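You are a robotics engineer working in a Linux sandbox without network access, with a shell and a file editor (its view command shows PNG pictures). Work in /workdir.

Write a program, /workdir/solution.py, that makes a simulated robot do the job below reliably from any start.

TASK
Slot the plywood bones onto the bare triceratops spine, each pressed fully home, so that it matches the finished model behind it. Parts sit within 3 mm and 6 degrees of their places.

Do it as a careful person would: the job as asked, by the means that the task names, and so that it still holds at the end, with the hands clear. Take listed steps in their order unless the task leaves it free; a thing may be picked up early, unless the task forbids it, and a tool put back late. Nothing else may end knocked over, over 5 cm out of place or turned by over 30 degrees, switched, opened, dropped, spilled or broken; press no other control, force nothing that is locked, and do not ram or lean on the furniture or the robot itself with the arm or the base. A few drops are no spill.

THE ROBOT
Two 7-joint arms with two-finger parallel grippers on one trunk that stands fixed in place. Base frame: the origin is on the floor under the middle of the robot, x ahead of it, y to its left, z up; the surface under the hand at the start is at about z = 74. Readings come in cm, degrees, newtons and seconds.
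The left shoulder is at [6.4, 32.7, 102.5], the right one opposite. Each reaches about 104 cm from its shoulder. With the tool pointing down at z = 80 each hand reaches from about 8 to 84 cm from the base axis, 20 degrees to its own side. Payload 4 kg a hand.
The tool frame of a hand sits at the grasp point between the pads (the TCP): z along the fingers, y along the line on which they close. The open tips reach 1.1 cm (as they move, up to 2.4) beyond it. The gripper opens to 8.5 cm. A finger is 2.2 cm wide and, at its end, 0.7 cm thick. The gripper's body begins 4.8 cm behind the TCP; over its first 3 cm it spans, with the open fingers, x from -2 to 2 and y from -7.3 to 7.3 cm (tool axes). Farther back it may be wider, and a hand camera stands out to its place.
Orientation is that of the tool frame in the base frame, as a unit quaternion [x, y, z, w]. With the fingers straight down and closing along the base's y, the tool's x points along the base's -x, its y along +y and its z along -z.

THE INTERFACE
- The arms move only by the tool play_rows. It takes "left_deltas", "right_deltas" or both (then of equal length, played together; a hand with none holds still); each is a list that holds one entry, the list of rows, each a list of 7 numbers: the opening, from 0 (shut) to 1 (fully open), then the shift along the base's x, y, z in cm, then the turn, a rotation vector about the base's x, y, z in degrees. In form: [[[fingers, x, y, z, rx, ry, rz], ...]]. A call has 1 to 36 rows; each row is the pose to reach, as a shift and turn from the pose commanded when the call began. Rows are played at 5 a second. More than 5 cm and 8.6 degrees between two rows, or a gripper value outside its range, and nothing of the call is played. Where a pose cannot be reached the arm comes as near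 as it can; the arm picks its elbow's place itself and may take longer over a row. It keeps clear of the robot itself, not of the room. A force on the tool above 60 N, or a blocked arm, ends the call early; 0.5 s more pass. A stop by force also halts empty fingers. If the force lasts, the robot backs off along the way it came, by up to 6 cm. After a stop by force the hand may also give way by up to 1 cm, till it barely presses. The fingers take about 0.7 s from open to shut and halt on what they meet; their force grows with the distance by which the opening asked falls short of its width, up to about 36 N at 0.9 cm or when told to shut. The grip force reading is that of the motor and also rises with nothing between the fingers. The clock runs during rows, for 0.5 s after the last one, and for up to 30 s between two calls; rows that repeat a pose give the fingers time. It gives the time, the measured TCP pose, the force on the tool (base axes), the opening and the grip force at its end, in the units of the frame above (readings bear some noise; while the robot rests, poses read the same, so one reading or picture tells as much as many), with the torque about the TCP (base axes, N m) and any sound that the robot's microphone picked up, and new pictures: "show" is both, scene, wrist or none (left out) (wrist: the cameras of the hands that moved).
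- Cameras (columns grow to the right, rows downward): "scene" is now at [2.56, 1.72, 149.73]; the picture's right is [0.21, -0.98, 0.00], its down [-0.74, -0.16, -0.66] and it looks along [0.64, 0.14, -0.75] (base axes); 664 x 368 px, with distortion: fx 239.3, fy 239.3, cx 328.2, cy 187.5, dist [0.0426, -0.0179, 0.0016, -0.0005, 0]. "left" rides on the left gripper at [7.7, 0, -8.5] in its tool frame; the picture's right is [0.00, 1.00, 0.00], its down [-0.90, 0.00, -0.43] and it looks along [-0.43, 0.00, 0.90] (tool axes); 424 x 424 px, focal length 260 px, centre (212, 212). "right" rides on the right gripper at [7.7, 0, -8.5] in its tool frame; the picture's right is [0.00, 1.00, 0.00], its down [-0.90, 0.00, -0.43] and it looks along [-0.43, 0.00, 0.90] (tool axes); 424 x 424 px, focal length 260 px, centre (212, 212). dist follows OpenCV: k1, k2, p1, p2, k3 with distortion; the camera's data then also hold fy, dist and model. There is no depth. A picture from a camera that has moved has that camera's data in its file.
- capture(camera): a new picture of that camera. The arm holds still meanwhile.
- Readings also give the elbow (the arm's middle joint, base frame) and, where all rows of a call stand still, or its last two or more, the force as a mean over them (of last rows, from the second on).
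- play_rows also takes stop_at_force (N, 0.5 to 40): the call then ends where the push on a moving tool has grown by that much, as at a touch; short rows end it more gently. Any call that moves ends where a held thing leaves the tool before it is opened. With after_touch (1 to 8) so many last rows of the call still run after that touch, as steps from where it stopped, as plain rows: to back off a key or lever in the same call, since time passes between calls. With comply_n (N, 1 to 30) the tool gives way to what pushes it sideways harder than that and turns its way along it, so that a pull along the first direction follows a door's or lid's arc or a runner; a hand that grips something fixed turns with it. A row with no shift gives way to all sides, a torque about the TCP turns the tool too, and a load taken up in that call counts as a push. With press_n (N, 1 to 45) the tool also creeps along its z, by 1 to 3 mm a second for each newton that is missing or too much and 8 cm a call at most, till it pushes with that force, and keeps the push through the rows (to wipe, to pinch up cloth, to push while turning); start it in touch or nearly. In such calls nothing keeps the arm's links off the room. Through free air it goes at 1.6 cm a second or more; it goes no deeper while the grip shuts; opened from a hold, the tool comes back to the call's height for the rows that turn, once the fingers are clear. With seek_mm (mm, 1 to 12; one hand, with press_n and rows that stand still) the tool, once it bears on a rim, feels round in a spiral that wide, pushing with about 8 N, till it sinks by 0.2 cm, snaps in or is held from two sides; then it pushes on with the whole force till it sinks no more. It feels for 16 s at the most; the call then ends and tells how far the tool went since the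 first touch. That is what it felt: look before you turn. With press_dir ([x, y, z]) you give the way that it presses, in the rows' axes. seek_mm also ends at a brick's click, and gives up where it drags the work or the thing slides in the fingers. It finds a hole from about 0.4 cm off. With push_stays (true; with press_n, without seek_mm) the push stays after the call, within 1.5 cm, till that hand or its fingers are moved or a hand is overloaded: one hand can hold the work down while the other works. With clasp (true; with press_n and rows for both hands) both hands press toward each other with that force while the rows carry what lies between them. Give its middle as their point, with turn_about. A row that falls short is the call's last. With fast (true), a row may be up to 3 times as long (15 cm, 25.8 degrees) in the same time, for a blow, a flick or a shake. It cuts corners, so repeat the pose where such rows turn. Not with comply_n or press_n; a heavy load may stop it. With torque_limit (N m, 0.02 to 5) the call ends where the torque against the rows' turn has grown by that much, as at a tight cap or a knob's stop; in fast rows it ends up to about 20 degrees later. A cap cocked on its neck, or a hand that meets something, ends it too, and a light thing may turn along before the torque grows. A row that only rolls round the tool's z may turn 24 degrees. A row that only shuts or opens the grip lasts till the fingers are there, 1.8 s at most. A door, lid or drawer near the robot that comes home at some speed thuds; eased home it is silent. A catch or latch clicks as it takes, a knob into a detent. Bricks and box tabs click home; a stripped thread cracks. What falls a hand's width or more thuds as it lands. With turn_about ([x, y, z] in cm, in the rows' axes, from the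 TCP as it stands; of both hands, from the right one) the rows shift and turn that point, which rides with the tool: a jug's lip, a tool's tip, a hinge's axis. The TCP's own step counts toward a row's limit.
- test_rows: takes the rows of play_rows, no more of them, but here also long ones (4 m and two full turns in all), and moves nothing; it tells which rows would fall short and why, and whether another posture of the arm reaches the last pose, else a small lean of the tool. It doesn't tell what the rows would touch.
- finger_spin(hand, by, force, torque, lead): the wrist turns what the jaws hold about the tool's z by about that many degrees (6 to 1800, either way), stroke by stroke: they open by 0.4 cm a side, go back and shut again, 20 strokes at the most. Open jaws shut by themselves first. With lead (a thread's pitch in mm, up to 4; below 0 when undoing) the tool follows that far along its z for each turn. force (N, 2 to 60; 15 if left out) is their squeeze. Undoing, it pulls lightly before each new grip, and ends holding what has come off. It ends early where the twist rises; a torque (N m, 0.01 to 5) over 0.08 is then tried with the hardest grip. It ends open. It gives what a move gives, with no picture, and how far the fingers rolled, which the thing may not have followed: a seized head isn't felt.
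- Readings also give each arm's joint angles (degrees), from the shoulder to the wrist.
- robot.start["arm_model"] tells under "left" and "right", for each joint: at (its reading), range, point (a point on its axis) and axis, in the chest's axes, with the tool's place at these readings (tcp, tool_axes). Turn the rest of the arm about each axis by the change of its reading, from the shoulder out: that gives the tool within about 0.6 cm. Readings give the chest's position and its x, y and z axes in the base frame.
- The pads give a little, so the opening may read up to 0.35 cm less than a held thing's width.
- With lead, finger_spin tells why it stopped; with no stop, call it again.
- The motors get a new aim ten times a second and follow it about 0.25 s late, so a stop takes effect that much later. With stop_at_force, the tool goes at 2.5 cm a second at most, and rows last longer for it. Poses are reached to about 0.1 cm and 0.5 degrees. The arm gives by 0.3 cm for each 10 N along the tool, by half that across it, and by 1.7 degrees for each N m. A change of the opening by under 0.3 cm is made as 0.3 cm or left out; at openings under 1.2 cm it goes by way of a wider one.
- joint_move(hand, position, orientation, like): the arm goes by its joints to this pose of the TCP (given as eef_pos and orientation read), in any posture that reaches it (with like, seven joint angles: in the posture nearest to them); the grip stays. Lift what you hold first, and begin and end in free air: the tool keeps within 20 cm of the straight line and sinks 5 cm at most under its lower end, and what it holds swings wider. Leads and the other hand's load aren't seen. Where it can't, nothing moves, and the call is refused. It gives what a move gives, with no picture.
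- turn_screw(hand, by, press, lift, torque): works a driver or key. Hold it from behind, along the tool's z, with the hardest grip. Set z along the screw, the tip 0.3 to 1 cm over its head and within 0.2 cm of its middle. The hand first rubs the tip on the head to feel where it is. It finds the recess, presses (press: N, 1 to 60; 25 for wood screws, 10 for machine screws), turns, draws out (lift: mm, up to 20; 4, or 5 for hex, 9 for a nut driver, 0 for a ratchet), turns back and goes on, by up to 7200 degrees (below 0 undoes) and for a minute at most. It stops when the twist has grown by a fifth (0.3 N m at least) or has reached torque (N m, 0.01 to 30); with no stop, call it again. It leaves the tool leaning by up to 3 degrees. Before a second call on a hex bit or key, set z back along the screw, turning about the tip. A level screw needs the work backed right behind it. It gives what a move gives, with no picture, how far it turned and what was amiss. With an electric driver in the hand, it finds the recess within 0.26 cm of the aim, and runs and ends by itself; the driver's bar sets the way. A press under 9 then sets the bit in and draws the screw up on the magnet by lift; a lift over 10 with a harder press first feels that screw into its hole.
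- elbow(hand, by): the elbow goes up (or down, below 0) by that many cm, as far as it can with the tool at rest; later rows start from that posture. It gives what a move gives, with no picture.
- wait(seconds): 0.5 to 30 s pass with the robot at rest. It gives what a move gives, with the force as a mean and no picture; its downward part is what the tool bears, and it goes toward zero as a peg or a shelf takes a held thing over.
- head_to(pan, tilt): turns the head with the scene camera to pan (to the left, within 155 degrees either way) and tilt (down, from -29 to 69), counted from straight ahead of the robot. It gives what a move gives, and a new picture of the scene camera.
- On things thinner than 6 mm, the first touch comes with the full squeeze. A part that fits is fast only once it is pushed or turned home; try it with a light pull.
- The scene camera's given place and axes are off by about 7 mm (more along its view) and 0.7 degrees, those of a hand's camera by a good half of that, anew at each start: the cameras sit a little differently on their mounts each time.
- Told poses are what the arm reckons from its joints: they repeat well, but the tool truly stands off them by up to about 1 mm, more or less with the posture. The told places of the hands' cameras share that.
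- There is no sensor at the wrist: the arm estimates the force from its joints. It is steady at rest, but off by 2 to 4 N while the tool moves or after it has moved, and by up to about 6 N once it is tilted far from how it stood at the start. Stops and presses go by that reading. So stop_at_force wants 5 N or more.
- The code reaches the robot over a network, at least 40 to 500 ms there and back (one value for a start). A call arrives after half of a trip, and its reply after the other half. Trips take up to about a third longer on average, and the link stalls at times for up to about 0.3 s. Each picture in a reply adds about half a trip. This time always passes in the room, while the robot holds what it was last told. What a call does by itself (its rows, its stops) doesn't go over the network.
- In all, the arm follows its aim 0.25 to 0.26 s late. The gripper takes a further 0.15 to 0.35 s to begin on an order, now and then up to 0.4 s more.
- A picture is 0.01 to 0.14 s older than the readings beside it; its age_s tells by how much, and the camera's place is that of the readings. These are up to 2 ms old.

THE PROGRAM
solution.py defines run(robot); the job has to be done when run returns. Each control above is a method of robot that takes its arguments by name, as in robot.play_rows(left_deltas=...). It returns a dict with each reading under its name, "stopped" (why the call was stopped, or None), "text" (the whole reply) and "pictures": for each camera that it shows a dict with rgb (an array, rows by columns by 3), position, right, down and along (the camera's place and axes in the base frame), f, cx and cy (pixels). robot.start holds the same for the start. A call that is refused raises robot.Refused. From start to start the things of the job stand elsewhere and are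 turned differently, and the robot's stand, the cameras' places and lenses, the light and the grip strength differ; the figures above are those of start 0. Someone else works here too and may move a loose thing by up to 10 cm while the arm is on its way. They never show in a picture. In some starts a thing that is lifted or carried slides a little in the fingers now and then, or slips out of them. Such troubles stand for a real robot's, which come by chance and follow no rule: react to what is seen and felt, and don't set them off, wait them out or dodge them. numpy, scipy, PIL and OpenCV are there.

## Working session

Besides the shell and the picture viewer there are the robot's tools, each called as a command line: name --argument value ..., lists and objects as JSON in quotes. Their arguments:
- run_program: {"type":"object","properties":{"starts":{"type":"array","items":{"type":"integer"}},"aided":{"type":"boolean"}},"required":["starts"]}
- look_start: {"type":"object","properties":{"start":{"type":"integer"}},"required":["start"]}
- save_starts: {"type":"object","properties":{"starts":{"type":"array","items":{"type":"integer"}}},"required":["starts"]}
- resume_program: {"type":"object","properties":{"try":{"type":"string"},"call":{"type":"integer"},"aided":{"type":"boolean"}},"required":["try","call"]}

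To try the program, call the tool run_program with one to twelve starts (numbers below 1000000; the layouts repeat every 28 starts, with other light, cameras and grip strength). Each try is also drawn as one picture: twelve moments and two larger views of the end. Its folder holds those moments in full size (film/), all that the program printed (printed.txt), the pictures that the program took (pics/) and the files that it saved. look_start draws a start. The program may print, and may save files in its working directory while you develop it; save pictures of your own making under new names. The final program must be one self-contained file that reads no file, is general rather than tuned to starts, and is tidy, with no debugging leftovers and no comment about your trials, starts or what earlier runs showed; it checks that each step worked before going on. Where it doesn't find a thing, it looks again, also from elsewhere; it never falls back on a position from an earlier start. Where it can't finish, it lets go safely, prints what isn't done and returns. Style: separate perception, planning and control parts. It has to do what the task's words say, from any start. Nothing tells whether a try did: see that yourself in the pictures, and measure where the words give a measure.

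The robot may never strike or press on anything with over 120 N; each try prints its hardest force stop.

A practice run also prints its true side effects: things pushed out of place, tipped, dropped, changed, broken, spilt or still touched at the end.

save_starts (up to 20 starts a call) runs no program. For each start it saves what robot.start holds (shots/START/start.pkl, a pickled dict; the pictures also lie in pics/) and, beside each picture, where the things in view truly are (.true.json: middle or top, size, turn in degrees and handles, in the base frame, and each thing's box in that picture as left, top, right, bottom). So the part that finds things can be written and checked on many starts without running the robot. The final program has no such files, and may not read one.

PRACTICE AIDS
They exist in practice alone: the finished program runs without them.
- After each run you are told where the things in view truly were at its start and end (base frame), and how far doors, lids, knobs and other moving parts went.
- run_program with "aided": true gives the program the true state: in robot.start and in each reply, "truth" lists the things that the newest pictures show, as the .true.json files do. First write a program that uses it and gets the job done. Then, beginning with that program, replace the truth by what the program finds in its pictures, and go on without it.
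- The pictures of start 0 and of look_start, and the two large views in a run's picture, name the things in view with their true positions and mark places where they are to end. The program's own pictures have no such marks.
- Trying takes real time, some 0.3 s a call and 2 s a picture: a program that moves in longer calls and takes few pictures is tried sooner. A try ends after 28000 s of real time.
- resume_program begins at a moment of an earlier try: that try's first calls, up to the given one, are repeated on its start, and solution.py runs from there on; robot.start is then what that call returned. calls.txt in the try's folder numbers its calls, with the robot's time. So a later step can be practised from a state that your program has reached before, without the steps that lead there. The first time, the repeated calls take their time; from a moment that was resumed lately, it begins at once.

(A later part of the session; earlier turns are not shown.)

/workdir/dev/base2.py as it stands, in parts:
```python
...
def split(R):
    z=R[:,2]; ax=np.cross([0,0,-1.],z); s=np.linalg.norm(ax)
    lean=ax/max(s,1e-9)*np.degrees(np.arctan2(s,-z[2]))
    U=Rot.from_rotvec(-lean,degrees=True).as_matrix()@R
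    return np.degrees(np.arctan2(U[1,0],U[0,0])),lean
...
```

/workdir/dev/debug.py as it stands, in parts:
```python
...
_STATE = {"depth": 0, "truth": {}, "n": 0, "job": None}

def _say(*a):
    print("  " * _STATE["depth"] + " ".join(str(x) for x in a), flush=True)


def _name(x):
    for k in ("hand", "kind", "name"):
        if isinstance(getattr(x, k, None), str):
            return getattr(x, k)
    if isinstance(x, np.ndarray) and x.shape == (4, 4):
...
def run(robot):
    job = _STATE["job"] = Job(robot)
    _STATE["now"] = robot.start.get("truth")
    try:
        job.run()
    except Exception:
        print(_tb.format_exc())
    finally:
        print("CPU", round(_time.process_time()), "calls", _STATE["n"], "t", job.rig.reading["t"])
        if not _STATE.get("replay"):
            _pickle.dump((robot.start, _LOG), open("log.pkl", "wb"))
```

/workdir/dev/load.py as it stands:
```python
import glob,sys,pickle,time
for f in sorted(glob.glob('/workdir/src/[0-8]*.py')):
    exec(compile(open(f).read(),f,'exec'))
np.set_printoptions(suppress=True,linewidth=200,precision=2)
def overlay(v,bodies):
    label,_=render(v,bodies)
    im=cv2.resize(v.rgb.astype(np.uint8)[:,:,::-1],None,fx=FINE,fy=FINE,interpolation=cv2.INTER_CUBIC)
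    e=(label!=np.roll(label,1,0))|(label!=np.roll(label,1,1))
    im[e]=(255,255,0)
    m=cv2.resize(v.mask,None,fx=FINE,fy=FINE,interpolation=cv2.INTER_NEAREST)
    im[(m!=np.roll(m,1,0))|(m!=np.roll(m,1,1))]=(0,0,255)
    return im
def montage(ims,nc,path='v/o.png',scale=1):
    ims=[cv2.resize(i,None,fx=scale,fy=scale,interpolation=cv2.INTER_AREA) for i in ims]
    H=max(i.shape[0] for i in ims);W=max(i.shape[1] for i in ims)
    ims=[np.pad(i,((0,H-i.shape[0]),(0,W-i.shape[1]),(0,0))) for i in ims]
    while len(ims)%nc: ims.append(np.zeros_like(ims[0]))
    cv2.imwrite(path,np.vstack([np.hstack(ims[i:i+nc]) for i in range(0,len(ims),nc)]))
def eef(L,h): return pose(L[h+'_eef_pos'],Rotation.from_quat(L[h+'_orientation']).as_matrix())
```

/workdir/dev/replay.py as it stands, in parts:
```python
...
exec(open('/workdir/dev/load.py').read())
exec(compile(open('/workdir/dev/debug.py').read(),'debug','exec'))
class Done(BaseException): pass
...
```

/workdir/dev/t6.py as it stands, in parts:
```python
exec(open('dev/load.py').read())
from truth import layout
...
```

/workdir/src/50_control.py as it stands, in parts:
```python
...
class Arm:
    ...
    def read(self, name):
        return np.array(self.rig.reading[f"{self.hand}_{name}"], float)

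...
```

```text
      > survey  
        bone holder [74.33 30.   73.98] -88.0
        leg holder [61. -5. 74.] 45.0 ERR [-1.8 29.1] 97.0
        spine [69.97 -2.13 74.  ] -135.6 ERR [-0.23 -0.13] -0.6
        finished model [102.24  -4.48  83.  ] -115.0
    > visit  right leg holder  
      #28 t93 r 16r [ 59.17 -11.85  99.19] F [ 1.6 -0.3 -1.6] gap 8.51 [1, 26, -10, 95, -33, 43, 57] 
      #29 capture {'camera': 'right'}
      > locate  leg holder  
        fit [0.11 0.21 0.15 0.1 ] slack [0. 0. 0. 0. 0. 0.]
        leg holder [61. -5. 74.] 45.0 ERR [-1.8 29.1] 97.0
        = False cpu 2.0
    > visit  right leg holder  
      #30 t99 r 14r [62.32 -8.46 99.99] F [-0.4  0.5 -1. ] gap 8.51 [39, 37, 25, 66, -12, 68, -46] 
      #31 capture {'camera': 'right'}
      > locate  leg holder  
        fit [0.14 0.17 0.21 0.02] slack [0. 0. 0. 0. 0. 0.]
        leg holder [61. -5. 74.] 45.0 ERR [-1.8 29.1] 97.0
        = False cpu 2.0
    > park  left
    > park  right
      #32 t104 r 14r [ 35.38 -52.   105.01] F [ 0.4  1.  -0.4] gap 8.51 [1, 7, 39, 100, -4, 75, 6] 
    > overview 
      #33 head_to {'pan': 0, 'tilt': 50}
      > survey  
        bone holder [74.33 30.   73.98] -88.0
        leg holder [ 63. -35.  74.] -60.0 ERR [ 0.2 -0.9] -8.0
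        spine [69.97 -2.13 74.  ] -135.6 ERR [-0.23 -0.13] -0.6
        finished model [102.24  -4.48  83.  ] -115.0
    TROUBLE the leg holder is not to be seen
  TROUBLE the leg holder is not to be seen
Traceback (most recent call last):
  File "solution.py", line 1803, in run
    job.run()
    ~~~~~~~^^
  File "solution.py", line 1865, in _run
    self.prepare(arm)
    ~~~~~~~~~~~~^^^^^
  File "solution.py", line 1700, in g
    r = f(*a, **k)
  File "solution.py", line 1474, in prepare
    self.find(arm, board)
    ~~~~~~~~~^^^^^^^^^^^^
  File "solution.py", line 1700, in g
    r = f(*a, **k)
  File "solution.py", line 1460, in find
    raise Trouble(f"the {board.name} is not to be seen")
<run_path>.Trouble: the leg holder is not to be seen

CPU 26 calls 33 t 105.5

start 13: the program ran to its end; ended at 557 s after 244 calls; force stops 0; side effects: none; picture: runs/010_start13/film.png
truly, at the start (base frame, cm): dinosaur spine middle [64.3, -0.3, 80.8], turned -103.0 degrees; middle rib middle [69.3, 34.1, 78.1], turned 175.0 degrees; long rib middle [73.8, 34.4, 78.9], turned 175.0 degrees; short rib middle [64.9, 34.4, 77.4], turned 175.0 degrees; brown hip bone middle [73.0, 24.9, 77.3], turned 175.0 degrees; green hind leg middle [55.8, -24.1, 79.6], turned -91.0 degrees; green hind leg middle [55.8, -32.1, 79.6], turned -91.0 degrees; yellow shoulder bone middle [68.6, 25.3, 77.3], turned 175.0 degrees; blue foreleg middle [50.8, -24.1, 79.3], turned -91.0 degrees; blue foreleg middle [50.8, -32.1, 79.3], turned -91.0 degrees; orange frill middle [64.2, 25.1, 77.7], turned 175.0 degrees; leg holder middle [53.3, -28.1, 74.9], turned -91.0 degrees; bone holder middle [68.9, 29.3, 74.9], turned -95.0 degrees
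truly, at the end (base frame, cm): dinosaur spine middle [64.3, -0.3, 80.8], turned -103.0 degrees; middle rib middle [67.2, 3.1, 79.2], turned 73.0 degrees; long rib middle [65.7, -2.2, 77.1], turned -151.0 degrees; short rib middle [63.8, -2.3, 85.8], turned 76.0 degrees; brown hip bone middle [65.7, 5.7, 86.9], turned -103.0 degrees; green hind leg middle [76.7, -15.2, 74.3], turned 88.0 degrees; green hind leg middle [67.5, -32.2, 74.3], turned 67.0 degrees; yellow shoulder bone middle [63.1, -5.0, 85.6], turned -104.0 degrees; blue foreleg middle [59.5, -5.1, 81.4], turned -104.0 degrees; blue foreleg middle [69.2, -15.8, 74.3], turned -12.0 degrees; orange frill middle [62.4, -8.3, 86.1], turned -104.0 degrees; leg holder middle [53.3, -28.1, 74.9], turned -91.0 degrees; finished model middle [101.1, 0.2, 90.6], turned -116.0 degrees; bone holder middle [68.9, 29.3, 74.9], turned -95.0 degrees
l 2r [64.13 25.17 80.59] F [ 0.5 -0.8  0. ] gap 0.6 [-24, 82, -92, 72, 80, 91, 47] 
    = True cpu 0.0
  #228 t527 l 5r [64.13 25.19 82.15] F [ 0.4 -1.6 -1.3] gap 0.6 [-24, 81, -92, 71, 78, 92, 47] 
  took frill left
  tilt 5 tool in piece [-0.06  0.    5.92] pad 5.0
> hover  left frill
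  #229 t530 r 14r [ 35.37 -51.94 105.08] F [ 0.7  0.3 -1.3] gap 8.52 [-23, 6, 12, 99, -2, 75, 2] 
  #230 t535 l 21r [62.33 -8.37 97.36] F [-0.3 -0.9  0.4] gap 0.6 [28, 67, -74, 22, 70, 101, -36] 
  > watch  left frill
    #231 t538 r 11r [ 58.84 -24.34  98.92] F [ 1.7 -1.1 -1.5] gap 8.52 [-15, 26, -2, 102, -55, 53, -12] 
  #232 capture {'camera': 'left'}
  #233 capture {'camera': 'right'}
  > gauge  frill  
    fit [0.65] slack [ 0.01  0.05  0.02 -0.03  0.01 -0.03]
    spine [64.18 -0.44 74.01] -103.6 ERR [-0.12 -0.14] -0.6
    grip [-0.06  0.03 -0.03 -0.07 -0.19  0.04] mounted [-0.  0.  0.] [ 0.1 -0.1 -0. ]
    piece off seat [-0.01 -0.04  8.35 -0.28 -0.39 -0.17]
    = True cpu 1.4
  #234 t543 l 17r [62.38 -8.39 91.85] F [-0.1 -1.1  0.3] gap 0.6 [25, 70, -72, 31, 68, 95, -40] 
> insert  left frill
  #235 capture {'camera': 'left'}
  #236 capture {'camera': 'right'}
  > gauge  frill  
    fit [0.65] slack [ 0.01  0.06  0.04 -0.03 -0.   -0.01]
    spine [64.17 -0.42 74.02] -103.6 ERR [-0.13 -0.12] -0.6
    grip [-0.09  0.02  0.01 -0.07  0.37  0.02] mounted [0.1 0.  0. ] [ 0. -0. -0.]
    piece off seat [ 0.02 -0.02  2.82  0.09  0.82 -0.17]
    = True cpu 1.4
  #237 t549 l 16r [62.29 -8.33 89.08] F [ 0.4 -1.3  2.1] gap 0.6 [22, 71, -73, 38, 69, 91, -44] 
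  > press left 
    #238 t550 l 2r [62.3  -8.33 89.07] F [-0.5  0.   8.9] gap 0.6 [22, 72, -75, 38, 71, 91, -44] 
    #239 t551 l 2r [62.3  -8.33 89.06] F [-1.8  0.9 15. ] gap 0.6 [22, 72, -75, 38, 71, 91, -44] 
    #240 t552 l 2r [62.31 -8.32 88.98] F [-1.8  1.  18.7] gap 0.6 [22, 72, -75, 38, 71, 91, -45]  heard: snap
    = True cpu 0.0
  #241 t553 l 6r [62.33 -8.33 88.98] F [ 1.  -1.5  0.6] gap 0.6 [22, 72, -74, 38, 70, 91, -44] 
  = True cpu 1.5
> release  left frill
  #242 t554 l 2r [62.32 -8.33 88.97] F [ 0.9 -0.9  0.2] gap 1.48 [22, 72, -74, 38, 70, 91, -44] 
  > withdraw  left
    #243 t556 l 7r [62.33 -8.27 94.03] F [ 0.2 -1.5 -1.5] gap 1.48 [24, 68, -73, 31, 68, 96, -40] 
> is_home  right frill
  #244 capture {'camera': 'right'}
  > gauge_seated  frill 
    fit [0.55] slack [ 0.   -0.    0.    0.01 -0.   -0.02]
    seated [-0.01 -0.   -0.01  0.01  0.16  0.02]
    = True cpu 0.6
  =  cpu 0.6
CPU 60 calls 244 t 556.4

start 16: the program ran to its end; ended at 568 s after 228 calls; force stops 0; side effects: none; picture: runs/010_start16/film.png
truly, at the start (base frame, cm): dinosaur spine middle [59.7, -12.2, 80.8], turned 156.0 degrees; middle rib middle [70.0, 19.0, 78.1], turned 159.0 degrees; long rib middle [74.3, 18.1, 78.9], turned 159.0 degrees; short rib middle [65.9, 20.5, 77.4], turned 159.0 degrees; brown hip bone middle [71.0, 9.2, 77.3], turned 159.0 degrees; green hind leg middle [60.6, -33.4, 79.6], turned -72.0 degrees; green hind leg middle [63.0, -41.0, 79.6], turned -72.0 degrees; yellow shoulder bone middle [66.9, 10.7, 77.3], turned 159.0 degrees; blue foreleg middle [55.8, -34.9, 79.3], turned -72.0 degrees; blue foreleg middle [58.2, -42.5, 79.3], turned -72.0 degrees; orange frill middle [62.6, 11.8, 77.7], turned 159.0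 degrees; leg holder middle [59.4, -37.9, 74.9], turned -72.0 degrees
truly, at the end (base frame, cm): dinosaur spine middle [59.7, -12.2, 80.8], turned 156.0 degrees; middle rib middle [71.8, 20.0, 76.1], turned -118.0 degrees; long rib middle [79.6, 16.4, 75.1], turned -64.0 degrees; short rib middle [56.6, 3.5, 74.3], turned 103.0 degrees; brown hip bone middle [65.5, -14.8, 86.1], turned 156.0 degrees; green hind leg middle [64.8, -18.4, 81.8], turned 156.0 degrees; green hind leg middle [66.1, -15.5, 77.1], turned 76.0 degrees; yellow shoulder bone middle [55.3, -10.2, 85.6], turned 155.0 degrees; blue foreleg middle [50.9, -21.6, 74.3], turned 161.0 degrees; blue foreleg middle [55.9, -6.6, 81.4], turned 155.0 degrees; orange frill middle [52.2, -8.8, 86.1], turned 155.0 degrees; leg holder middle [59.4, -37.9, 74.9], turned -72.0 degrees; bone holder middle [68.1, 14.5, 74.9], turned -111.0 degrees; finished model middle [91.1, -4.8, 90.6], turned -116.0 degrees
 2r [62.56 11.73 93.91] F [0.5 0.4 0. ] gap 1.96 [-2, 58, -64, 57, 50, 89, 64] 
    #212 t539 l 22r [62.39 11.77 80.6 ] F [ 0.1 -0.1 -0.6] gap 1.96 [-3, 66, -60, 67, 55, 74, 59] 
    #213 t540 l 2r [62.39 11.77 80.6 ] F [ 0.3 -0.1 -0.6] gap 0.59 [-3, 66, -60, 67, 55, 74, 59] 
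    = True cpu 0.0
  #214 t542 l 5r [62.37 11.82 82.13] F [-0.3  1.4 -0.1] gap 0.59 [-4, 66, -61, 67, 55, 76, 59] 
  took frill left
  tilt 0 tool in piece [0.   0.   5.92] pad 4.8
> hover  left frill
  #215 t546 l 17r [52.08 -9.   97.39] F [ 0.3 -0.3 -1.1] gap 0.59 [24, 58, -61, 46, 48, 94, 51] 
  > watch  left frill
    #216 t549 r 12r [ 61.05 -21.59  99.84] F [-0.5 -0.3 -0.4] gap 8.51 [-4, 51, -3, 46, -26, 101, -44] 
  #217 capture {'camera': 'left'}
  #218 capture {'camera': 'right'}
  > gauge  frill  
    fit [0.66] slack [ 0.04  0.03  0.   -0.03 -0.11  0.16]
    spine [ 59.58 -12.17  74.04] 155.4 ERR [-0.12  0.03] -0.6
    grip [ 0.02 -0.04 -0.02  0.08  0.05 -0.04] mounted [-0.2  0.   0.1] [ 0.   0.1 -0.1]
    piece off seat [ 0.22 -0.06  8.36  0.15 -0.03 -0.16]
    = True cpu 1.6
  #219 t555 l 17r [52.21 -8.85 91.87] F [ 0.9  0.1 -0.5] gap 0.59 [22, 61, -62, 53, 50, 88, 48] 
> insert  left frill
  #220 capture {'camera': 'left'}
  #221 capture {'camera': 'right'}
  > gauge  frill  
    fit [0.64] slack [ 0.02  0.02 -0.01 -0.01 -0.1   0.13]
    spine [ 59.61 -12.18  74.05] 155.4 ERR [-0.09  0.02] -0.6
    grip [ 0.04 -0.04  0.05  0.09 -0.52 -0.02] mounted [-0.2  0.   0.1] [ 0.2  0.  -0.1]
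    piece off seat [ 0.07 -0.03  2.88  0.2  -0.61 -0.16]
    = True cpu 1.7
  #222 t560 l 16r [52.23 -8.9  89.12] F [0.4 0.3 2.6] gap 0.59 [22, 62, -60, 55, 51, 85, 47] 
  > press left 
    #223 t562 l 2r [52.22 -8.91 89.11] F [-0.8  1.8  9.4] gap 0.59 [22, 62, -60, 55, 51, 85, 47] 
    #224 t562 l 2r [52.19 -8.91 89.  ] F [-1.5  1.7 15.2] gap 0.59 [22, 62, -60, 56, 51, 84, 47]  heard: snap
    = True cpu 0.0
  #225 t564 l 5r [52.19 -8.91 89.  ] F [ 1.  -0.2  0.6] gap 0.59 [22, 62, -60, 56, 50, 84, 47] 
  = True cpu 1.7
> release  left frill
  #226 t565 l 2r [52.19 -8.91 88.99] F [ 1.4  0.  -0.1] gap 1.48 [22, 62, -60, 56, 50, 84, 47] 
  > withdraw  left
    #227 t567 l 7r [52.2  -8.88 93.9 ] F [-0.3  0.  -0.4] gap 1.48 [23, 60, -62, 51, 50, 90, 49] 
> is_home  right frill
  #228 capture {'camera': 'right'}
  > gauge_seated  frill 
    fit [0.63] slack [-0.    0.03 -0.02  0.01  0.01  0.01]
    seated [-0.01  0.   -0.09 -0.01 -0.19  0.04]
    = True cpu 0.8
  =  cpu 0.8
CPU 62 calls 228 t 567.4

start 20: the program ran to its end; ended at 545 s after 233 calls; force stops 0; side effects: none; picture: runs/010_start20/film.png
truly, at the start (base frame, cm): dinosaur spine middle [65.3, 0.4, 80.8], turned -102.0 degrees; middle rib middle [60.4, 37.3, 78.1], turned 154.0 degrees; long rib middle [64.7, 36.0, 78.9], turned 154.0 degrees; short rib middle [56.4, 39.2, 77.4], turned 154.0 degrees; brown hip bone middle [60.5, 27.4, 77.3], turned 154.0 degrees; green hind leg middle [76.2, -30.7, 79.6], turned -108.0 degrees; green hind leg middle [73.7, -38.3, 79.6], turned -108.0 degrees; yellow shoulder bone middle [56.6, 29.4, 77.3], turned 154.0 degrees; blue foreleg middle [71.5, -29.1, 79.3], turned -108.0 degrees; blue foreleg middle [69.0, -36.7, 79.3], turned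 -108.0 degrees; orange frill middle [52.4, 30.8, 77.7], turned 154.0 degrees; bone holder middle [58.3, 33.0, 74.9], turned -116.0 degrees
truly, at the end (base frame, cm): dinosaur spine middle [65.3, 0.4, 80.8], turned -102.0 degrees; middle rib middle [72.4, 60.2, 74.3], turned -157.0 degrees; long rib middle [65.4, 1.1, 84.6], turned 78.0 degrees; short rib middle [64.8, -1.7, 85.8], turned 78.0 degrees; brown hip bone middle [67.6, 17.2, 76.0], turned 78.0 degrees; green hind leg middle [81.3, -37.0, 74.3], turned -69.0 degrees; green hind leg middle [68.6, 4.3, 81.5], turned -104.0 degrees; yellow shoulder bone middle [64.2, -4.4, 85.6], turned 78.0 degrees; blue foreleg middle [64.9, -26.8, 74.3], turned -121.0 degrees; blue foreleg middle [67.5, -6.1, 81.4], turned -102.0 degrees; orange frill middle [63.5, -7.7, 86.1], turned 78.0 degrees; leg holder middle [72.6, -33.7, 74.9], turned -108.0 degrees; finished model middle [96.4, -0.6, 90.6], turned -116.0 degrees
.0
  #216 t511 l 5r [52.41 30.76 82.07] F [-1.2 -0.8 -2. ] gap 0.6 [-1, 37, -10, 102, 17, 41, -84] 
  took frill left
  tilt 5 tool in piece [0.06 0.   5.92] pad 4.9
> hover  left frill
  #217 t515 r 15r [ 35.48 -52.06 105.06] F [ 0.6 -0.5  0.7] gap 8.47 [-3, 7, 34, 100, -4, 75, 5] 
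  #218 t520 l 23r [63.36 -7.82 97.4 ] F [-0.6 -0.9 -1.1] gap 0.6 [33, 63, -26, 18, 26, 96, -28] 
  > watch  left frill
    #219 t523 r 11r [ 59.97 -23.71  98.78] F [-0.9 -1.4 -0.4] gap 8.47 [2, 28, 21, 101, -64, 61, -7] 
  #220 capture {'camera': 'left'}
  #221 capture {'camera': 'right'}
  > gauge  frill  
    fit [0.67] slack [-0.04 -0.02  0.01  0.04 -0.04 -0.02]
    spine [65.23  0.34 73.98] -102.2 ERR [-0.07 -0.06] -0.2
    grip [ 0.01 -0.02 -0.11  0.03 -0.2   0.03] mounted [ 0.1 -0.   0. ] [ 0.2 -0.   0. ]
    piece off seat [ 0.05  0.09  8.32  0.05 -0.07  0.33]
    = True cpu 1.6
  #222 t529 l 17r [63.46 -7.75 91.87] F [-0.9  0.5 -1.4] gap 0.6 [30, 62, -26, 31, 25, 85, -31] 
> insert  left frill
  #223 capture {'camera': 'left'}
  #224 capture {'camera': 'right'}
  > gauge  frill  
    fit [0.66] slack [-0.06 -0.    0.02  0.03 -0.06 -0.01]
    spine [65.25  0.35 74.01] -102.3 ERR [-0.05 -0.05] -0.3
    grip [ 0.   -0.03 -0.06  0.06  0.28  0.05] mounted [-0.1 -0.   0. ] [ 0.1 -0.1 -0. ]
    piece off seat [ 0.04  0.02  2.82  0.13  0.4  -0.11]
    = True cpu 1.5
  #225 t535 l 16r [63.53 -7.77 89.16] F [-1.6 -1.   1.6] gap 0.6 [30, 63, -26, 33, 25, 82, -31] 
  > press left 
    #226 t536 l 2r [63.53 -7.77 89.15] F [-2.8  0.   8. ] gap 0.6 [30, 63, -26, 34, 25, 82, -31] 
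    #227 t537 l 2r [63.52 -7.77 89.15] F [-4.3  1.2 13.8] gap 0.6 [30, 63, -26, 34, 25, 82, -32] 
    #228 t538 l 2r [63.52 -7.77 89.14] F [-6.   2.5 19.6] gap 0.6 [30, 63, -26, 34, 25, 82, -32] 
    #229 t539 l 2r [63.56 -7.77 88.97] F [-6.8  5.6 24.8] gap 0.6 [30, 63, -25, 35, 25, 81, -32]  heard: snap
    = True cpu 0.0
  #230 t542 l 8r [63.54 -7.75 88.98] F [-3.8  1.2  2. ] gap 0.6 [29, 62, -27, 36, 27, 80, -33] 
  = True cpu 1.6
> release  left frill
  #231 t543 l 2r [63.6  -7.77 88.97] F [-0.5 -0.5 -1. ] gap 1.49 [29, 63, -27, 35, 27, 81, -33] 
  > withdraw  left
    #232 t545 l 7r [63.61 -7.73 94.02] F [-0.7 -1.1 -1.5] gap 1.49 [31, 62, -27, 27, 26, 89, -30] 
> is_home  right frill
  #233 capture {'camera': 'right'}
  > gauge_seated  frill 
    fit [0.6] slack [-0.    0.   -0.    0.02 -0.   -0.02]
    seated [-0.   -0.    0.01 -0.01 -0.39 -0.  ]
    = True cpu 0.7
  =  cpu 0.7
CPU 58 calls 233 t 544.9

start 22: the program ran to its end; ended at 560 s after 241 calls; force stops 0; side effects: none; picture: runs/010_start22/film.png
truly, at the start (base frame, cm): dinosaur spine middle [51.9, 10.3, 80.8], turned -123.0 degrees; middle rib middle [53.1, 45.7, 78.1], turned 155.0 degrees; long rib middle [57.3, 44.5, 78.9], turned 155.0 degrees; short rib middle [49.1, 47.6, 77.4], turned 155.0 degrees; brown hip bone middle [53.3, 35.9, 77.3], turned 155.0 degrees; green hind leg middle [60.4, -21.9, 79.6], turned -124.0 degrees; green hind leg middle [55.9, -28.5, 79.6], turned -124.0 degrees; yellow shoulder bone middle [49.3, 37.8, 77.3], turned 155.0 degrees; blue foreleg middle [56.3, -19.0, 79.3], turned -124.0 degrees; blue foreleg middle [51.8, -25.7, 79.3], turned -124.0 degrees; orange frill middle [45.1, 39.2, 77.7], turned 155.0 degrees; bone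 holder middle [51.0, 41.4, 74.9], turned -115.0 degrees; leg holder middle [56.1, -23.7, 74.9], turned -124.0 degrees
truly, at the end (base frame, cm): dinosaur spine middle [51.9, 10.3, 80.8], turned -123.0 degrees; middle rib middle [53.8, 13.3, 85.4], turned 57.0 degrees; long rib middle [52.3, 10.9, 84.6], turned 57.0 degrees; short rib middle [50.8, 8.6, 85.8], turned 57.0 degrees; brown hip bone middle [55.3, 15.6, 86.1], turned 57.0 degrees; green hind leg middle [52.8, 18.2, 81.8], turned -123.0 degrees; green hind leg middle [58.7, 14.4, 81.9], turned -123.0 degrees; yellow shoulder bone middle [49.3, 6.2, 85.6], turned 57.0 degrees; blue foreleg middle [45.8, 7.3, 81.4], turned -123.0 degrees; blue foreleg middle [51.7, 3.5, 81.6], turned -122.0 degrees; orange frill middle [54.8, 41.1, 76.1], turned -136.0 degrees; bone holder middle [51.2, 41.2, 74.9], turned -116.0 degrees; finished model middle [90.9, 10.4, 90.6], turned -117.0 degrees

    #220 t516 l 6r [50.77  8.6  93.92] F [-2.1  1.2 -0.5] gap 1.48 [16, 34, -20, 83, 12, 65, -5] 
> is_home  right short rib
  #221 capture {'camera': 'right'}
  > gauge_seated  short rib 
    fit [0.54] slack [ 0.   -0.    0.    0.04  0.01 -0.03]
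    seated [-0.01 -0.    0.05  0.01 -0.25  0.02]
    = True cpu 0.9
  =  cpu 1.0
> take  
  > sight  left bone holder [45.3 39.3 80.6]
    #222 t521 l 16r [45.17 39.27 93.94] F [-0.6 -1.3  0.6] gap 8.52 [-4, 18, 7, 105, -3, 56, -52] 
    #223 capture {'camera': 'left'}
    > locate  bone holder  
      fit [0.74] slack [-0.   -0.01  0.01  0.   -0.01 -0.  ]
      bone holder [51.28 41.3  74.03] -116.4 ERR [ 0.08 -0.  ] -0.4
      = True cpu 0.4
    =  cpu 0.4
  > pinch  left [45.3 39.2 80.6]
    #224 t523 l 2r [45.18 39.26 93.94] F [-0.6 -1.3  0.7] gap 2.04 [-4, 18, 7, 105, -3, 56, -52] 
    #225 t530 l 22r [45.16 39.2  80.65] F [-3.4  0.6  0.9] gap 2.04 [-6, 32, 4, 115, -4, 33, -50] 
    #226 t532 l 2r [45.16 39.2  80.66] F [-3.3  0.8  1.1] gap 0.6 [-6, 32, 4, 115, -4, 33, -50] 
    = True cpu 0.0
  #227 t533 l 5r [45.25 39.2  82.12] F [-2.3 -0.3 -0.8] gap 0.6 [-6, 30, 4, 114, -4, 35, -50] 
  took frill left
  tilt 0 tool in piece [0.   0.   5.92] pad 4.8
> park  right
  #228 t536 r 13r [ 35.24 -52.17 104.97] F [-0.4 -1.2 -0.4] gap 8.52 [-20, 6, 15, 100, -2, 74, 3] 
#229 t538 l 6r [45.23 39.16 97.42] F [-2.1  0.8 -0.1] gap 2.6 [-4, 16, 6, 101, -2, 62, -52]  heard: thud
> withdraw  left
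  #230 t540 l 4r [ 45.17  39.16 100.23] F [-2.3  1.2 -0.4] gap 8.52 [-4, 14, 6, 98, -2, 67, -52] 
> park  right
#231 t542 l 6r [ 44.01  37.02 106.08] F [-3.9  2.4  0.1] gap 8.52 [13, 4, 1, 105, 25, 66, -82] 
#232 capture {'camera': 'left'}
LOOSE frill from [45.34 39.18 94.57] {'name': 'orange frill', 'centre': [54.8, 41.1, 76.1], 'size': [0.6, 6.0, 6.1], 'yaw': -136.0, 'tilt': 90, 'foot_top_z': [75.8, 76.4]}
#233 t546 l 17r [45.26 42.54 94.01] F [-1.9  2.   3.6] gap 8.52 [-2, 13, 17, 115, -11, 42, -139] 
#234 capture {'camera': 'left'}
#235 t548 l 9r [51.87 49.98 94.12] F [-1.9 -0.5  0.1] gap 8.52 [-24, 33, 5, 82, -14, 71, -86] 
#236 capture {'camera': 'left'}
#237 t554 l 21r [54.06 38.09 94.35] F [-1.2  2.4  0.1] gap 8.52 [-20, 34, -27, 83, 18, 71, 20] 
#238 t557 l 13r [55.22 32.14 94.36] F [-0.9  1.3  1.7] gap 8.52 [-16, 42, -42, 77, 34, 82, 76] 
#239 capture {'camera': 'left'}
#240 t560 l 13r [63.57 38.25 94.19] F [-0.1  0.7  1.3] gap 8.52 [-13, 54, -24, 45, 18, 96, 26] 
#241 capture {'camera': 'left'}
CPU 65 calls 241 t 560.3

start 23: the program ran to its end; ended at 684 s after 263 calls; force stops 0; side effects: none; picture: runs/010_start23/film.png
truly, at the start (base frame, cm): dinosaur spine middle [69.1, 0.8, 80.8], turned 82.0 degrees; middle rib middle [74.9, 39.6, 78.1], turned 149.0 degrees; long rib middle [79.0, 37.9, 78.9], turned 149.0 degrees; short rib middle [71.1, 41.9, 77.4], turned 149.0 degrees; brown hip bone middle [74.1, 29.8, 77.3], turned 149.0 degrees; green hind leg middle [74.8, -28.3, 79.6], turned -111.0 degrees; green hind leg middle [71.9, -35.8, 79.6], turned -111.0 degrees; yellow shoulder bone middle [70.3, 32.1, 77.3], turned 149.0 degrees; blue foreleg middle [70.2, -26.5, 79.3], turned -111.0 degrees; blue foreleg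 middle [67.2, -33.9, 79.3], turned -111.0 degrees; orange frill middle [66.3, 33.9, 77.7], turned 149.0 degrees; leg holder middle [71.0, -31.1, 74.9], turned -111.0 degrees
truly, at the end (base frame, cm): dinosaur spine middle [71.9, 4.0, 80.8], turned 63.0 degrees; middle rib middle [77.6, 38.2, 76.1], turned -10.0 degrees; long rib middle [71.6, 3.3, 84.6], turned 63.0 degrees; short rib middle [72.8, 5.8, 85.8], turned 63.0 degrees; brown hip bone middle [69.0, -1.7, 86.1], turned 63.0 degrees; green hind leg middle [71.7, -4.0, 81.8], turned 63.0 degrees; green hind leg middle [73.2, -24.8, 76.1], turned -65.0 degrees; yellow shoulder bone middle [76.3, 24.5, 76.3], turned 116.0 degrees; blue foreleg middle [68.3, -21.7, 74.3], turned 155.0 degrees; blue foreleg middle [65.1, -17.9, 74.3], turned -43.0 degrees; orange frill middle [75.7, 11.3, 86.1], turned 63.0 degrees; finished model middle [101.3, 1.0, 90.6], turned -116.0 degrees; bone holder middle [72.3, 35.5, 74.9], turned -121.0 degrees; leg holder middle [70.9, -31.1, 74.9], turned -112.0 degrees
 1.98 [0, 50, -8, 76, 20, 51, -76] 
    #246 t650 l 2r [66.19 33.87 80.52] F [1.7 1.  1.9] gap 0.61 [0, 50, -8, 76, 20, 51, -76] 
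    = True cpu 0.0
  #247 t652 l 5r [66.17 33.88 82.03] F [ 0.5  1.4 -1.5] gap 0.61 [0, 49, -8, 76, 19, 53, -75] 
  took frill left
  tilt 10 tool in piece [0.11 0.   5.91] pad 5.0
> hover  left frill
  #248 t657 l 22r [75.46 11.66 97.37] F [ 1.1 -0.2  1. ] gap 0.61 [12, 61, -27, 23, 23, 88, 5] 
  > watch  left frill
    #249 t659 r 4r [72.08 -4.42 98.78] F [-0.1  0.5 -0.4] gap 8.47 [33, 46, 44, 75, -79, 65, -29] 
  #250 capture {'camera': 'left'}
  #251 capture {'camera': 'right'}
  > gauge  frill  
    fit [0.71] slack [-0.01 -0.02 -0.12  0.12  0.    0.06]
    spine [72.01  4.11 74.01] 62.9 ERR [0.11 0.11] -0.1
    grip [ 0.   -0.   -0.39  0.02  0.65  0.  ] mounted [-0.   0.1  0. ] [-0.  0.  0.]
    piece off seat [ 0.22 -0.17  8.    0.    0.52  0.17]
    = True cpu 1.8
  #252 t666 l 17r [75.64 11.39 92.17] F [0.  1.5 1.5] gap 0.61 [10, 62, -29, 30, 25, 81, 3] 
> insert  left frill
  #253 capture {'camera': 'left'}
  #254 capture {'camera': 'right'}
  > gauge  frill  
    fit [0.7] slack [ 0.   -0.02 -0.11  0.12  0.03  0.06]
    spine [72.    4.1  74.02] 62.9 ERR [0.1 0.1] -0.1
    grip [-0.01 -0.   -0.36  0.03  0.65  0.02] mounted [-0.1 -0.1  0.2] [-0.1  0.   0. ]
    piece off seat [-0.02  0.02  2.79  0.23  0.09  0.2 ]
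    = True cpu 1.7
  #255 t672 l 16r [75.62 11.38 89.46] F [0.7 0.7 4.8] gap 0.61 [9, 63, -29, 35, 25, 76, 2] 
  > press left 
    #256 t674 l 2r [75.62 11.38 89.45] F [-1.   1.5 10.6] gap 0.61 [9, 63, -29, 35, 25, 76, 2] 
    #257 t675 l 2r [75.63 11.39 89.43] F [-2.6  2.  16.1] gap 0.61 [9, 63, -28, 35, 25, 76, 2] 
    #258 t676 l 2r [75.73 11.34 89.37] F [-1.9  2.4 20. ] gap 0.61 [9, 62, -28, 36, 25, 75, 2] 
    #259 t677 l 2r [75.7  11.37 89.25] F [-5.7  2.6 23.6] gap 0.61 [9, 62, -29, 37, 25, 74, 1]  heard: snap
    = True cpu 0.0
  #260 t679 l 8r [75.66 11.38 89.24] F [1.6 0.9 1.9] gap 0.61 [8, 62, -28, 38, 25, 73, 1] 
  = True cpu 1.7
> release  left frill
  #261 t681 l 2r [75.67 11.38 89.24] F [2.9 1.2 0.9] gap 1.48 [8, 62, -28, 38, 25, 73, 1] 
  > withdraw  left
    #262 t683 l 7r [75.73 11.37 94.07] F [ 0.1 -0.2  0.3] gap 1.48 [10, 61, -28, 31, 24, 81, 3] 
> is_home  right frill
  #263 capture {'camera': 'right'}
  > gauge_seated  frill 
    fit [0.64] slack [-0.02  0.03 -0.02  0.02  0.03  0.01]
    seated [-0.01 -0.   -0.02 -0.04 -0.49  0.06]
    = True cpu 0.9
  =  cpu 0.9
CPU 86 calls 263 t 683.3

start 27: the program ran to its end; ended at 719 s after 286 calls; force stops 0; side effects: none; picture: runs/010_start27/film.png
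truly, at the start (base frame, cm): dinosaur spine middle [68.5, 3.4, 80.8], turned 35.0 degrees; middle rib middle [67.1, 42.8, 78.1], turned -152.0 degrees; long rib middle [70.7, 45.5, 78.9], turned -152.0 degrees; short rib middle [63.2, 40.8, 77.4], turned -152.0 degrees; brown hip bone middle [75.1, 37.1, 77.3], turned -152.0 degrees; green hind leg middle [68.5, -25.9, 79.6], turned -93.0 degrees; green hind leg middle [68.1, -33.9, 79.6], turned -93.0 degrees; yellow shoulder bone middle [71.2, 35.1, 77.3], turned -152.0 degrees; blue foreleg middle [63.5, -25.7, 79.3], turned -93.0 degrees; blue foreleg middle [63.1, -33.7, 79.3], turned -93.0 degrees; orange frill middle [67.6, 32.6, 77.7], turned -152.0 degrees; leg holder middle [65.8, -29.8, 74.9], turned -93.0 degrees; bone holder middle [69.3, 38.6, 74.9], turned -62.0 degrees
truly, at the end (base frame, cm): dinosaur spine middle [65.0, 1.6, 80.8], turned 35.0 degrees; middle rib middle [62.1, -0.5, 85.4], turned -144.0 degrees; long rib middle [64.0, 0.9, 85.6], turned -145.0 degrees; short rib middle [66.6, 4.8, 85.7], turned 164.0 degrees; brown hip bone middle [64.9, 19.0, 76.6], turned -139.0 degrees; green hind leg middle [68.2, -29.7, 76.5], turned -93.0 degrees; green hind leg middle [73.9, -24.9, 74.3], turned -3.0 degrees; yellow shoulder bone middle [68.9, 4.4, 85.8], turned -145.0 degrees; blue foreleg middle [44.3, -23.7, 74.3], turned 16.0 degrees; blue foreleg middle [60.1, -6.0, 77.1], turned 127.0 degrees; orange frill middle [70.7, 12.7, 79.8], turned -148.0 degrees; finished model middle [100.6, 5.4, 90.6], turned -114.0 degrees; bone holder middle [69.3, 38.6, 74.9], turned -62.0 degrees; leg holder middle [65.7, -29.8, 74.9], turned -93.0 degrees
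}
#262 t668 l 20r [ 63.     2.17 100.64] F [0.1 1.1 0.4] gap 8.48 [12, 64, -89, 45, 80, 104, 26] 
#263 t670 l 8r [ 61.87  -0.16 100.55] F [0.1 0.7 1.1] gap 8.48 [17, 63, -84, 42, 80, 105, 62] 
#264 capture {'camera': 'left'}
#265 t674 l 13r [ 66.6    0.4  101.51] F [-1.1  0.4  0.6] gap 8.48 [23, 64, -78, 23, 81, 106, 2] 
#266 capture {'camera': 'left'}
> take  
  > sight  left bone holder [67.5 32.6 80.6]
    #267 t677 l 10r [67.5  32.72 93.88] F [0.8 1.  0.5] gap 8.48 [-31, 71, -95, 61, 71, 94, 28] 
    #268 capture {'camera': 'left'}
    > locate  bone holder  
      fit [0.68] slack [ 0.   -0.    0.01  0.01 -0.   -0.  ]
      bone holder [69.26 38.54 74.02] -61.8 ERR [-0.04 -0.06] 0.2
      = True cpu 0.4
    =  cpu 0.4
  > pinch  left [67.5 32.6 80.6]
    #269 t679 l 2r [67.5  32.71 93.9 ] F [0.8 1.1 0.5] gap 2.0 [-31, 71, -95, 61, 71, 94, 28] 
    #270 t686 l 22r [67.51 32.6  80.62] F [ 2.4  1.1 -0.4] gap 1.96 [-33, 82, -90, 71, 79, 84, 24] 
    #271 t687 l 2r [67.51 32.62 80.61] F [1.1 0.7 1.1] gap 0.6 [-33, 82, -90, 70, 78, 84, 25] 
    = True cpu 0.0
  #272 t689 l 5r [67.48 32.6  82.15] F [ 1.7  0.8 -0.4] gap 0.6 [-33, 81, -90, 70, 77, 85, 25] 
  took frill left
  tilt 10 tool in piece [-0.11  0.    5.91] pad 5.0
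> park  right
#273 t693 l 15r [71.28  9.44 97.32] F [2.5 0.4 0.7] gap 2.6 [2, 69, -89, 35, 74, 97, 16]  heard: thud
> withdraw  left
  #274 t694 l 4r [ 71.23   9.41 100.18] F [ 3.2 -0.4  0.5] gap 8.53 [4, 67, -88, 29, 73, 100, 19] 
> park  right
#275 t696 l 5r [ 70.    11.45 106.21] F [1.1 0.6 1.5] gap 8.53 [-11, 64, -99, 48, 68, 90, 16] 
#276 capture {'camera': 'left'}
LOOSE frill from [71.28  9.29 94.47] {'name': 'orange frill', 'centre': [70.7, 12.7, 79.8], 'size': [0.6, 6.0, 6.1], 'yaw': -148.0, 'tilt': 0, 'foot_top_z': [76.8, 82.9]}
#277 t700 l 13r [64.67 15.68 94.78] F [ 2.6 -1.5  1.3] gap 8.53 [-25, 76, -105, 78, 77, 83, 78] 
#278 capture {'camera': 'left'}
#279 t705 l 20r [68.41 18.19 94.78] F [1.6 0.4 1.3] gap 8.53 [-20, 67, -87, 62, 64, 83, -52] 
#280 t708 l 12r [70.11 19.41 94.78] F [1.8 1.1 1.2] gap 8.53 [-15, 63, -75, 54, 56, 84, -111] 
#281 capture {'camera': 'left'}
#282 t713 l 20r [67.61  9.77 94.82] F [0.4 0.7 1.9] gap 8.53 [1, 66, -83, 52, 76, 95, 16] 
#283 t715 l 8r [66.88  7.3  94.81] F [1.9 0.7 1.6] gap 8.53 [6, 67, -82, 50, 79, 98, 51] 
#284 capture {'camera': 'left'}
#285 t719 l 13r [71.25  9.09 95.78] F [-0.6  0.2  0.3] gap 8.53 [9, 66, -75, 37, 76, 97, -13] 
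#286 capture {'camera': 'left'}
CPU 95 calls 286 t 718.8
```

```bash
cd /workdir && python3 - <<'EOF'
s=open('dev/debug.py').read()
s=s.replace('''def _say(*a):
    print("  " * _STATE["depth"] + " ".join(str(x) for x in a), flush=True)''','''def _say(*a):
    line = "  " * _STATE["depth"] + " ".join(str(x) for x in a)
    if _STATE.get("replay"):
        print(line, flush=True)
    else:
        with open("trace.txt", "a") as f:
            f.write(line + "\\n")''')
s=s.replace('print(_tb.format_exc())','_say(_tb.format_exc()); print(_tb.format_exc()[-300:])')
open('dev/debug.py','w').write(s)
EOF
cat > dev/v1.py <<'EOF'
exec(open('dev/load.py').read())
ims=[];k=0
for f in sorted(glob.glob('runs/010*/drops.pkl')):
    for r in pickle.load(open(f,'rb')):
        t=r.get('true')
        print(k,f.split('/')[1][4:],r['kind'],'nat' if r['natural'] else '',len(r['views']),r['last'][:3,3].round(0),t and (t['centre'],t['tilt'],t['foot_top_z'],round(np.linalg.norm(r['last'][:2,3]-t['centre'][:2]))))
        v=r['views'][min(1,len(r['views'])-1)]
        im=np.ascontiguousarray(v['picture']['rgb'][92:332,92:332,::-1]); cv2.putText(im,f"{k} {r['kind']}",(4,16),0,.5,(0,255,255),1); ims.append(im); k+=1
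montage(ims[:35],7,'v/a.png'); montage(ims[35:],7,'v/o.png')
EOF
python3 dev/v1.py; grep -c "left the tool" runs/010*/printed.txt; grep -h "Not done" runs/010*/printed.txt
```

```text
0 start0 hip bone  1 [72. 17. 94.] ([77.1, 24.2, 74.3], 90, [74.0, 74.6], 9)
1 start0 hind leg  5 [70. -6. 97.] ([66.4, -10.8, 77.0], 58, [72.3, 81.6], 6)
2 start0 hind leg  5 [ 64. -19.  97.] ([60.3, -18.4, 80.5], 19, [75.8, 85.3], 4)
3 start0 middle rib  5 [66. 40. 91.] ([68.0, 39.1, 78.3], 39, [75.5, 81.2], 2)
4 start0 frill  5 [59. 32. 94.] ([58.9, 32.4, 77.7], 0, [74.7, 80.8], 0)
5 start1 hip bone  5 [58. 21. 91.] ([60.5, 22.0, 75.5], 118, [74.0, 77.0], 3)
6 start1 hind leg  5 [ 71. -29.  96.] ([66.3, -23.1, 74.3], 90, [74.0, 74.6], 8)
7 start1 hind leg  5 [ 64. -23.  96.] ([58.3, -36.8, 74.3], 90, [74.0, 74.6], 15)
8 start1 foreleg  5 [ 64. -13.  96.] ([62.3, -13.9, 74.3], 90, [74.0, 74.6], 2)
9 start1 middle rib  5 [54. -3. 95.] ([57.2, 6.9, 75.5], 107, [73.1, 77.9], 11)
10 start1 long rib  5 [57. -3. 96.] ([56.6, -3.7, 80.9], 166, [76.1, 85.8], 0)
11 start1 short rib  5 [58.  0. 94.] ([59.0, 11.1, 74.9], 99, [73.5, 76.2], 11)
12 start1 frill  5 [62.  2. 95.] ([58.6, 7.2, 74.9], 84, [73.8, 76.0], 7)
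13 start13 hip bone  5 [66.  6. 94.] ([65.7, 5.7, 86.9], 25, [84.4, 89.4], 0)
14 start13 hind leg  3 [ 62. -11.  96.] ([76.2, -15.0, 74.3], 90, [74.0, 74.6], 15)
15 start13 hind leg  5 [ 56. -32.  93.] ([67.5, -32.2, 74.3], 90, [74.0, 74.6], 12)
16 start13 foreleg  5 [66. -7. 96.] ([69.2, -15.8, 74.3], 90, [74.0, 74.6], 9)
17 start13 middle rib  5 [65.  3. 95.] ([67.1, 2.8, 79.2], 124, [75.1, 83.3], 2)
18 start13 long rib  5 [64.  0. 96.] ([65.7, -2.2, 77.1], 90, [76.8, 77.4], 3)
19 start16 hind leg  5 [ 67. -15.  96.] ([66.1, -15.5, 77.1], 90, [76.8, 77.4], 1)
20 start16 foreleg  5 [ 53. -14.  96.] ([50.9, -21.6, 74.3], 90, [74.0, 74.6], 8)
21 start16 middle rib  4 [67.  5. 95.] ([67.7, 20.7, 78.0], 118, [74.3, 81.6], 16)
22 start16 long rib  5 [74. 18. 96.] ([79.3, 16.5, 75.2], 103, [73.9, 76.6], 6)
23 start16 short rib  5 [59. -8. 94.] ([56.6, 3.5, 74.3], 90, [74.0, 74.6], 12)
24 start20 hip bone  5 [65. 12. 94.] ([67.6, 16.7, 76.2], 98, [73.5, 78.9], 5)
25 start20 hind leg  5 [70.  6. 96.] ([68.6, 4.3, 81.5], 22, [76.8, 86.1], 2)
26 start20 hind leg  5 [ 76. -30.  93.] ([81.3, -37.0, 74.3], 90, [74.0, 74.6], 8)
27 start20 foreleg  5 [61. -5. 96.] ([64.9, -26.8, 74.3], 90, [74.0, 74.6], 23)
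28 start20 middle rib  5 [62. 29. 95.] ([72.4, 60.2, 74.3], 90, [74.0, 74.6], 33)
29 start22 foreleg  5 [52.  4. 96.] ([51.7, 3.5, 81.6], 0, [77.0, 86.1], 0)
30 start22 frill  5 [45. 39. 95.] ([54.8, 41.1, 76.1], 90, [75.8, 76.4], 10)
31 start23 shoulder bone  5 [72. 20. 94.] ([76.3, 24.5, 76.3], 141, [71.4, 81.2], 6)
32 start23 hind leg  5 [ 70. -26.  96.] ([73.3, -24.8, 76.1], 90, [75.8, 76.4], 3)
33 start23 foreleg  5 [71.  4. 96.] ([65.1, -17.9, 74.3], 90, [74.0, 74.6], 22)
34 start23 middle rib  5 [75. 40. 95.] ([75.9, 38.6, 78.9], 24, [75.5, 82.3], 1)
35 start27 hip bone  5 [66. 12. 94.] ([64.9, 19.0, 76.6], 0, [74.0, 79.3], 7)
36 start27 shoulder bone  5 [69.  4. 94.] ([69.0, 4.4, 85.8], 0, [83.1, 88.4], 0)
37 start27 hind leg  5 [ 63. -17.  96.] ([73.9, -24.9, 74.3], 90, [74.0, 74.6], 14)
38 start27 foreleg  5 [66. -2. 96.] ([60.1, -6.0, 77.1], 90, [76.8, 77.4], 7)
39 start27 foreleg  5 [ 64. -24.  96.] ([44.3, -23.7, 74.3], 90, [74.0, 74.6], 20)
40 start27 long rib  5 [64.  1. 96.] ([64.0, 0.9, 85.6], 25, [81.5, 89.6], 1)
41 start27 short rib  5 [66.  3. 89.] ([66.6, 4.8, 85.7], 87, [83.4, 88.1], 2)
42 start27 frill  5 [71.  9. 94.] ([70.7, 12.7, 79.8], 0, [76.8, 82.9], 3)
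43 start3 hip bone nat 5 [65. 20. 96.] ([63.4, 20.0, 77.2], 57, [75.5, 78.9], 2)
44 start3 hind leg  5 [61.  2. 96.] ([50.3, 20.1, 74.3], 90, [74.0, 74.6], 21)
45 start3 hind leg  5 [ 56. -18.  96.] ([52.2, -13.7, 74.3], 90, [74.0, 74.6], 6)
46 start3 foreleg  5 [ 66. -11.  96.] ([63.8, -13.5, 81.3], 18, [76.2, 86.3], 3)
47 start3 middle rib  5 [60.  1. 95.] ([57.4, 6.5, 77.1], 90, [76.8, 77.4], 6)
48 start3 frill  5 [ 65. -13.  95.] ([64.3, -12.1, 86.6], 44, [84.1, 89.1], 1)
49 start6 hind leg  5 [64.  4. 96.] ([66.1, 0.5, 74.3], 90, [74.0, 74.6], 4)
50 start6 hind leg  5 [ 68. -21.  96.] ([76.7, -20.1, 74.3], 90, [74.0, 74.6], 9)
51 start6 foreleg  5 [ 67. -31.  96.] ([78.7, -20.4, 74.9], 97, [73.9, 75.9], 16)
52 start6 middle rib  5 [61. 20. 95.] ([58.3, 23.8, 74.3], 90, [74.0, 74.6], 5)
53 start6 long rib  5 [58.  6. 96.] ([58.3, 6.5, 84.8], 0, [80.5, 89.0], 0)
54 start9 hip bone  5 [67. 11. 94.] ([57.5, 18.0, 75.1], 106, [73.1, 77.2], 12)
55 start9 hind leg  4 [ 71. -17.  96.] ([73.5, -28.6, 77.6], 73, [73.9, 81.4], 12)
56 start9 hind leg  5 [67. -2. 96.] ([68.7, -9.8, 79.1], 89, [76.7, 81.6], 8)
57 start9 foreleg  5 [ 67. -23.  96.] ([61.4, -19.9, 74.3], 90, [74.0, 74.6], 7)
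58 start9 long rib nat 5 [67.  3. 96.] ([67.3, 2.5, 84.8], 0, [80.5, 89.0], 0)
59 start9 frill  5 [67. -6. 95.] ([66.5, -7.3, 86.8], 28, [83.9, 89.7], 1)
runs/010_start0/printed.txt:0
runs/010_start1/printed.txt:0
runs/010_start10/printed.txt:0
runs/010_start13/printed.txt:0
runs/010_start16/printed.txt:0
runs/010_start20/printed.txt:0
runs/010_start22/printed.txt:0
runs/010_start23/printed.txt:0
runs/010_start27/printed.txt:0
runs/010_start3/printed.txt:1
runs/010_start6/printed.txt:0
runs/010_start9/printed.txt:1
Not done: the foreleg could not be taken
Not done: the middle rib does not go into its slot
Not done: the leg holder is not to be seen
Not done: the hind leg could not be taken
Not done: the short rib does not go into its slot
Not done: the left arm did not get to its goal
Not done: the frill does not go into its slot
Not done: the long rib slipped out
```

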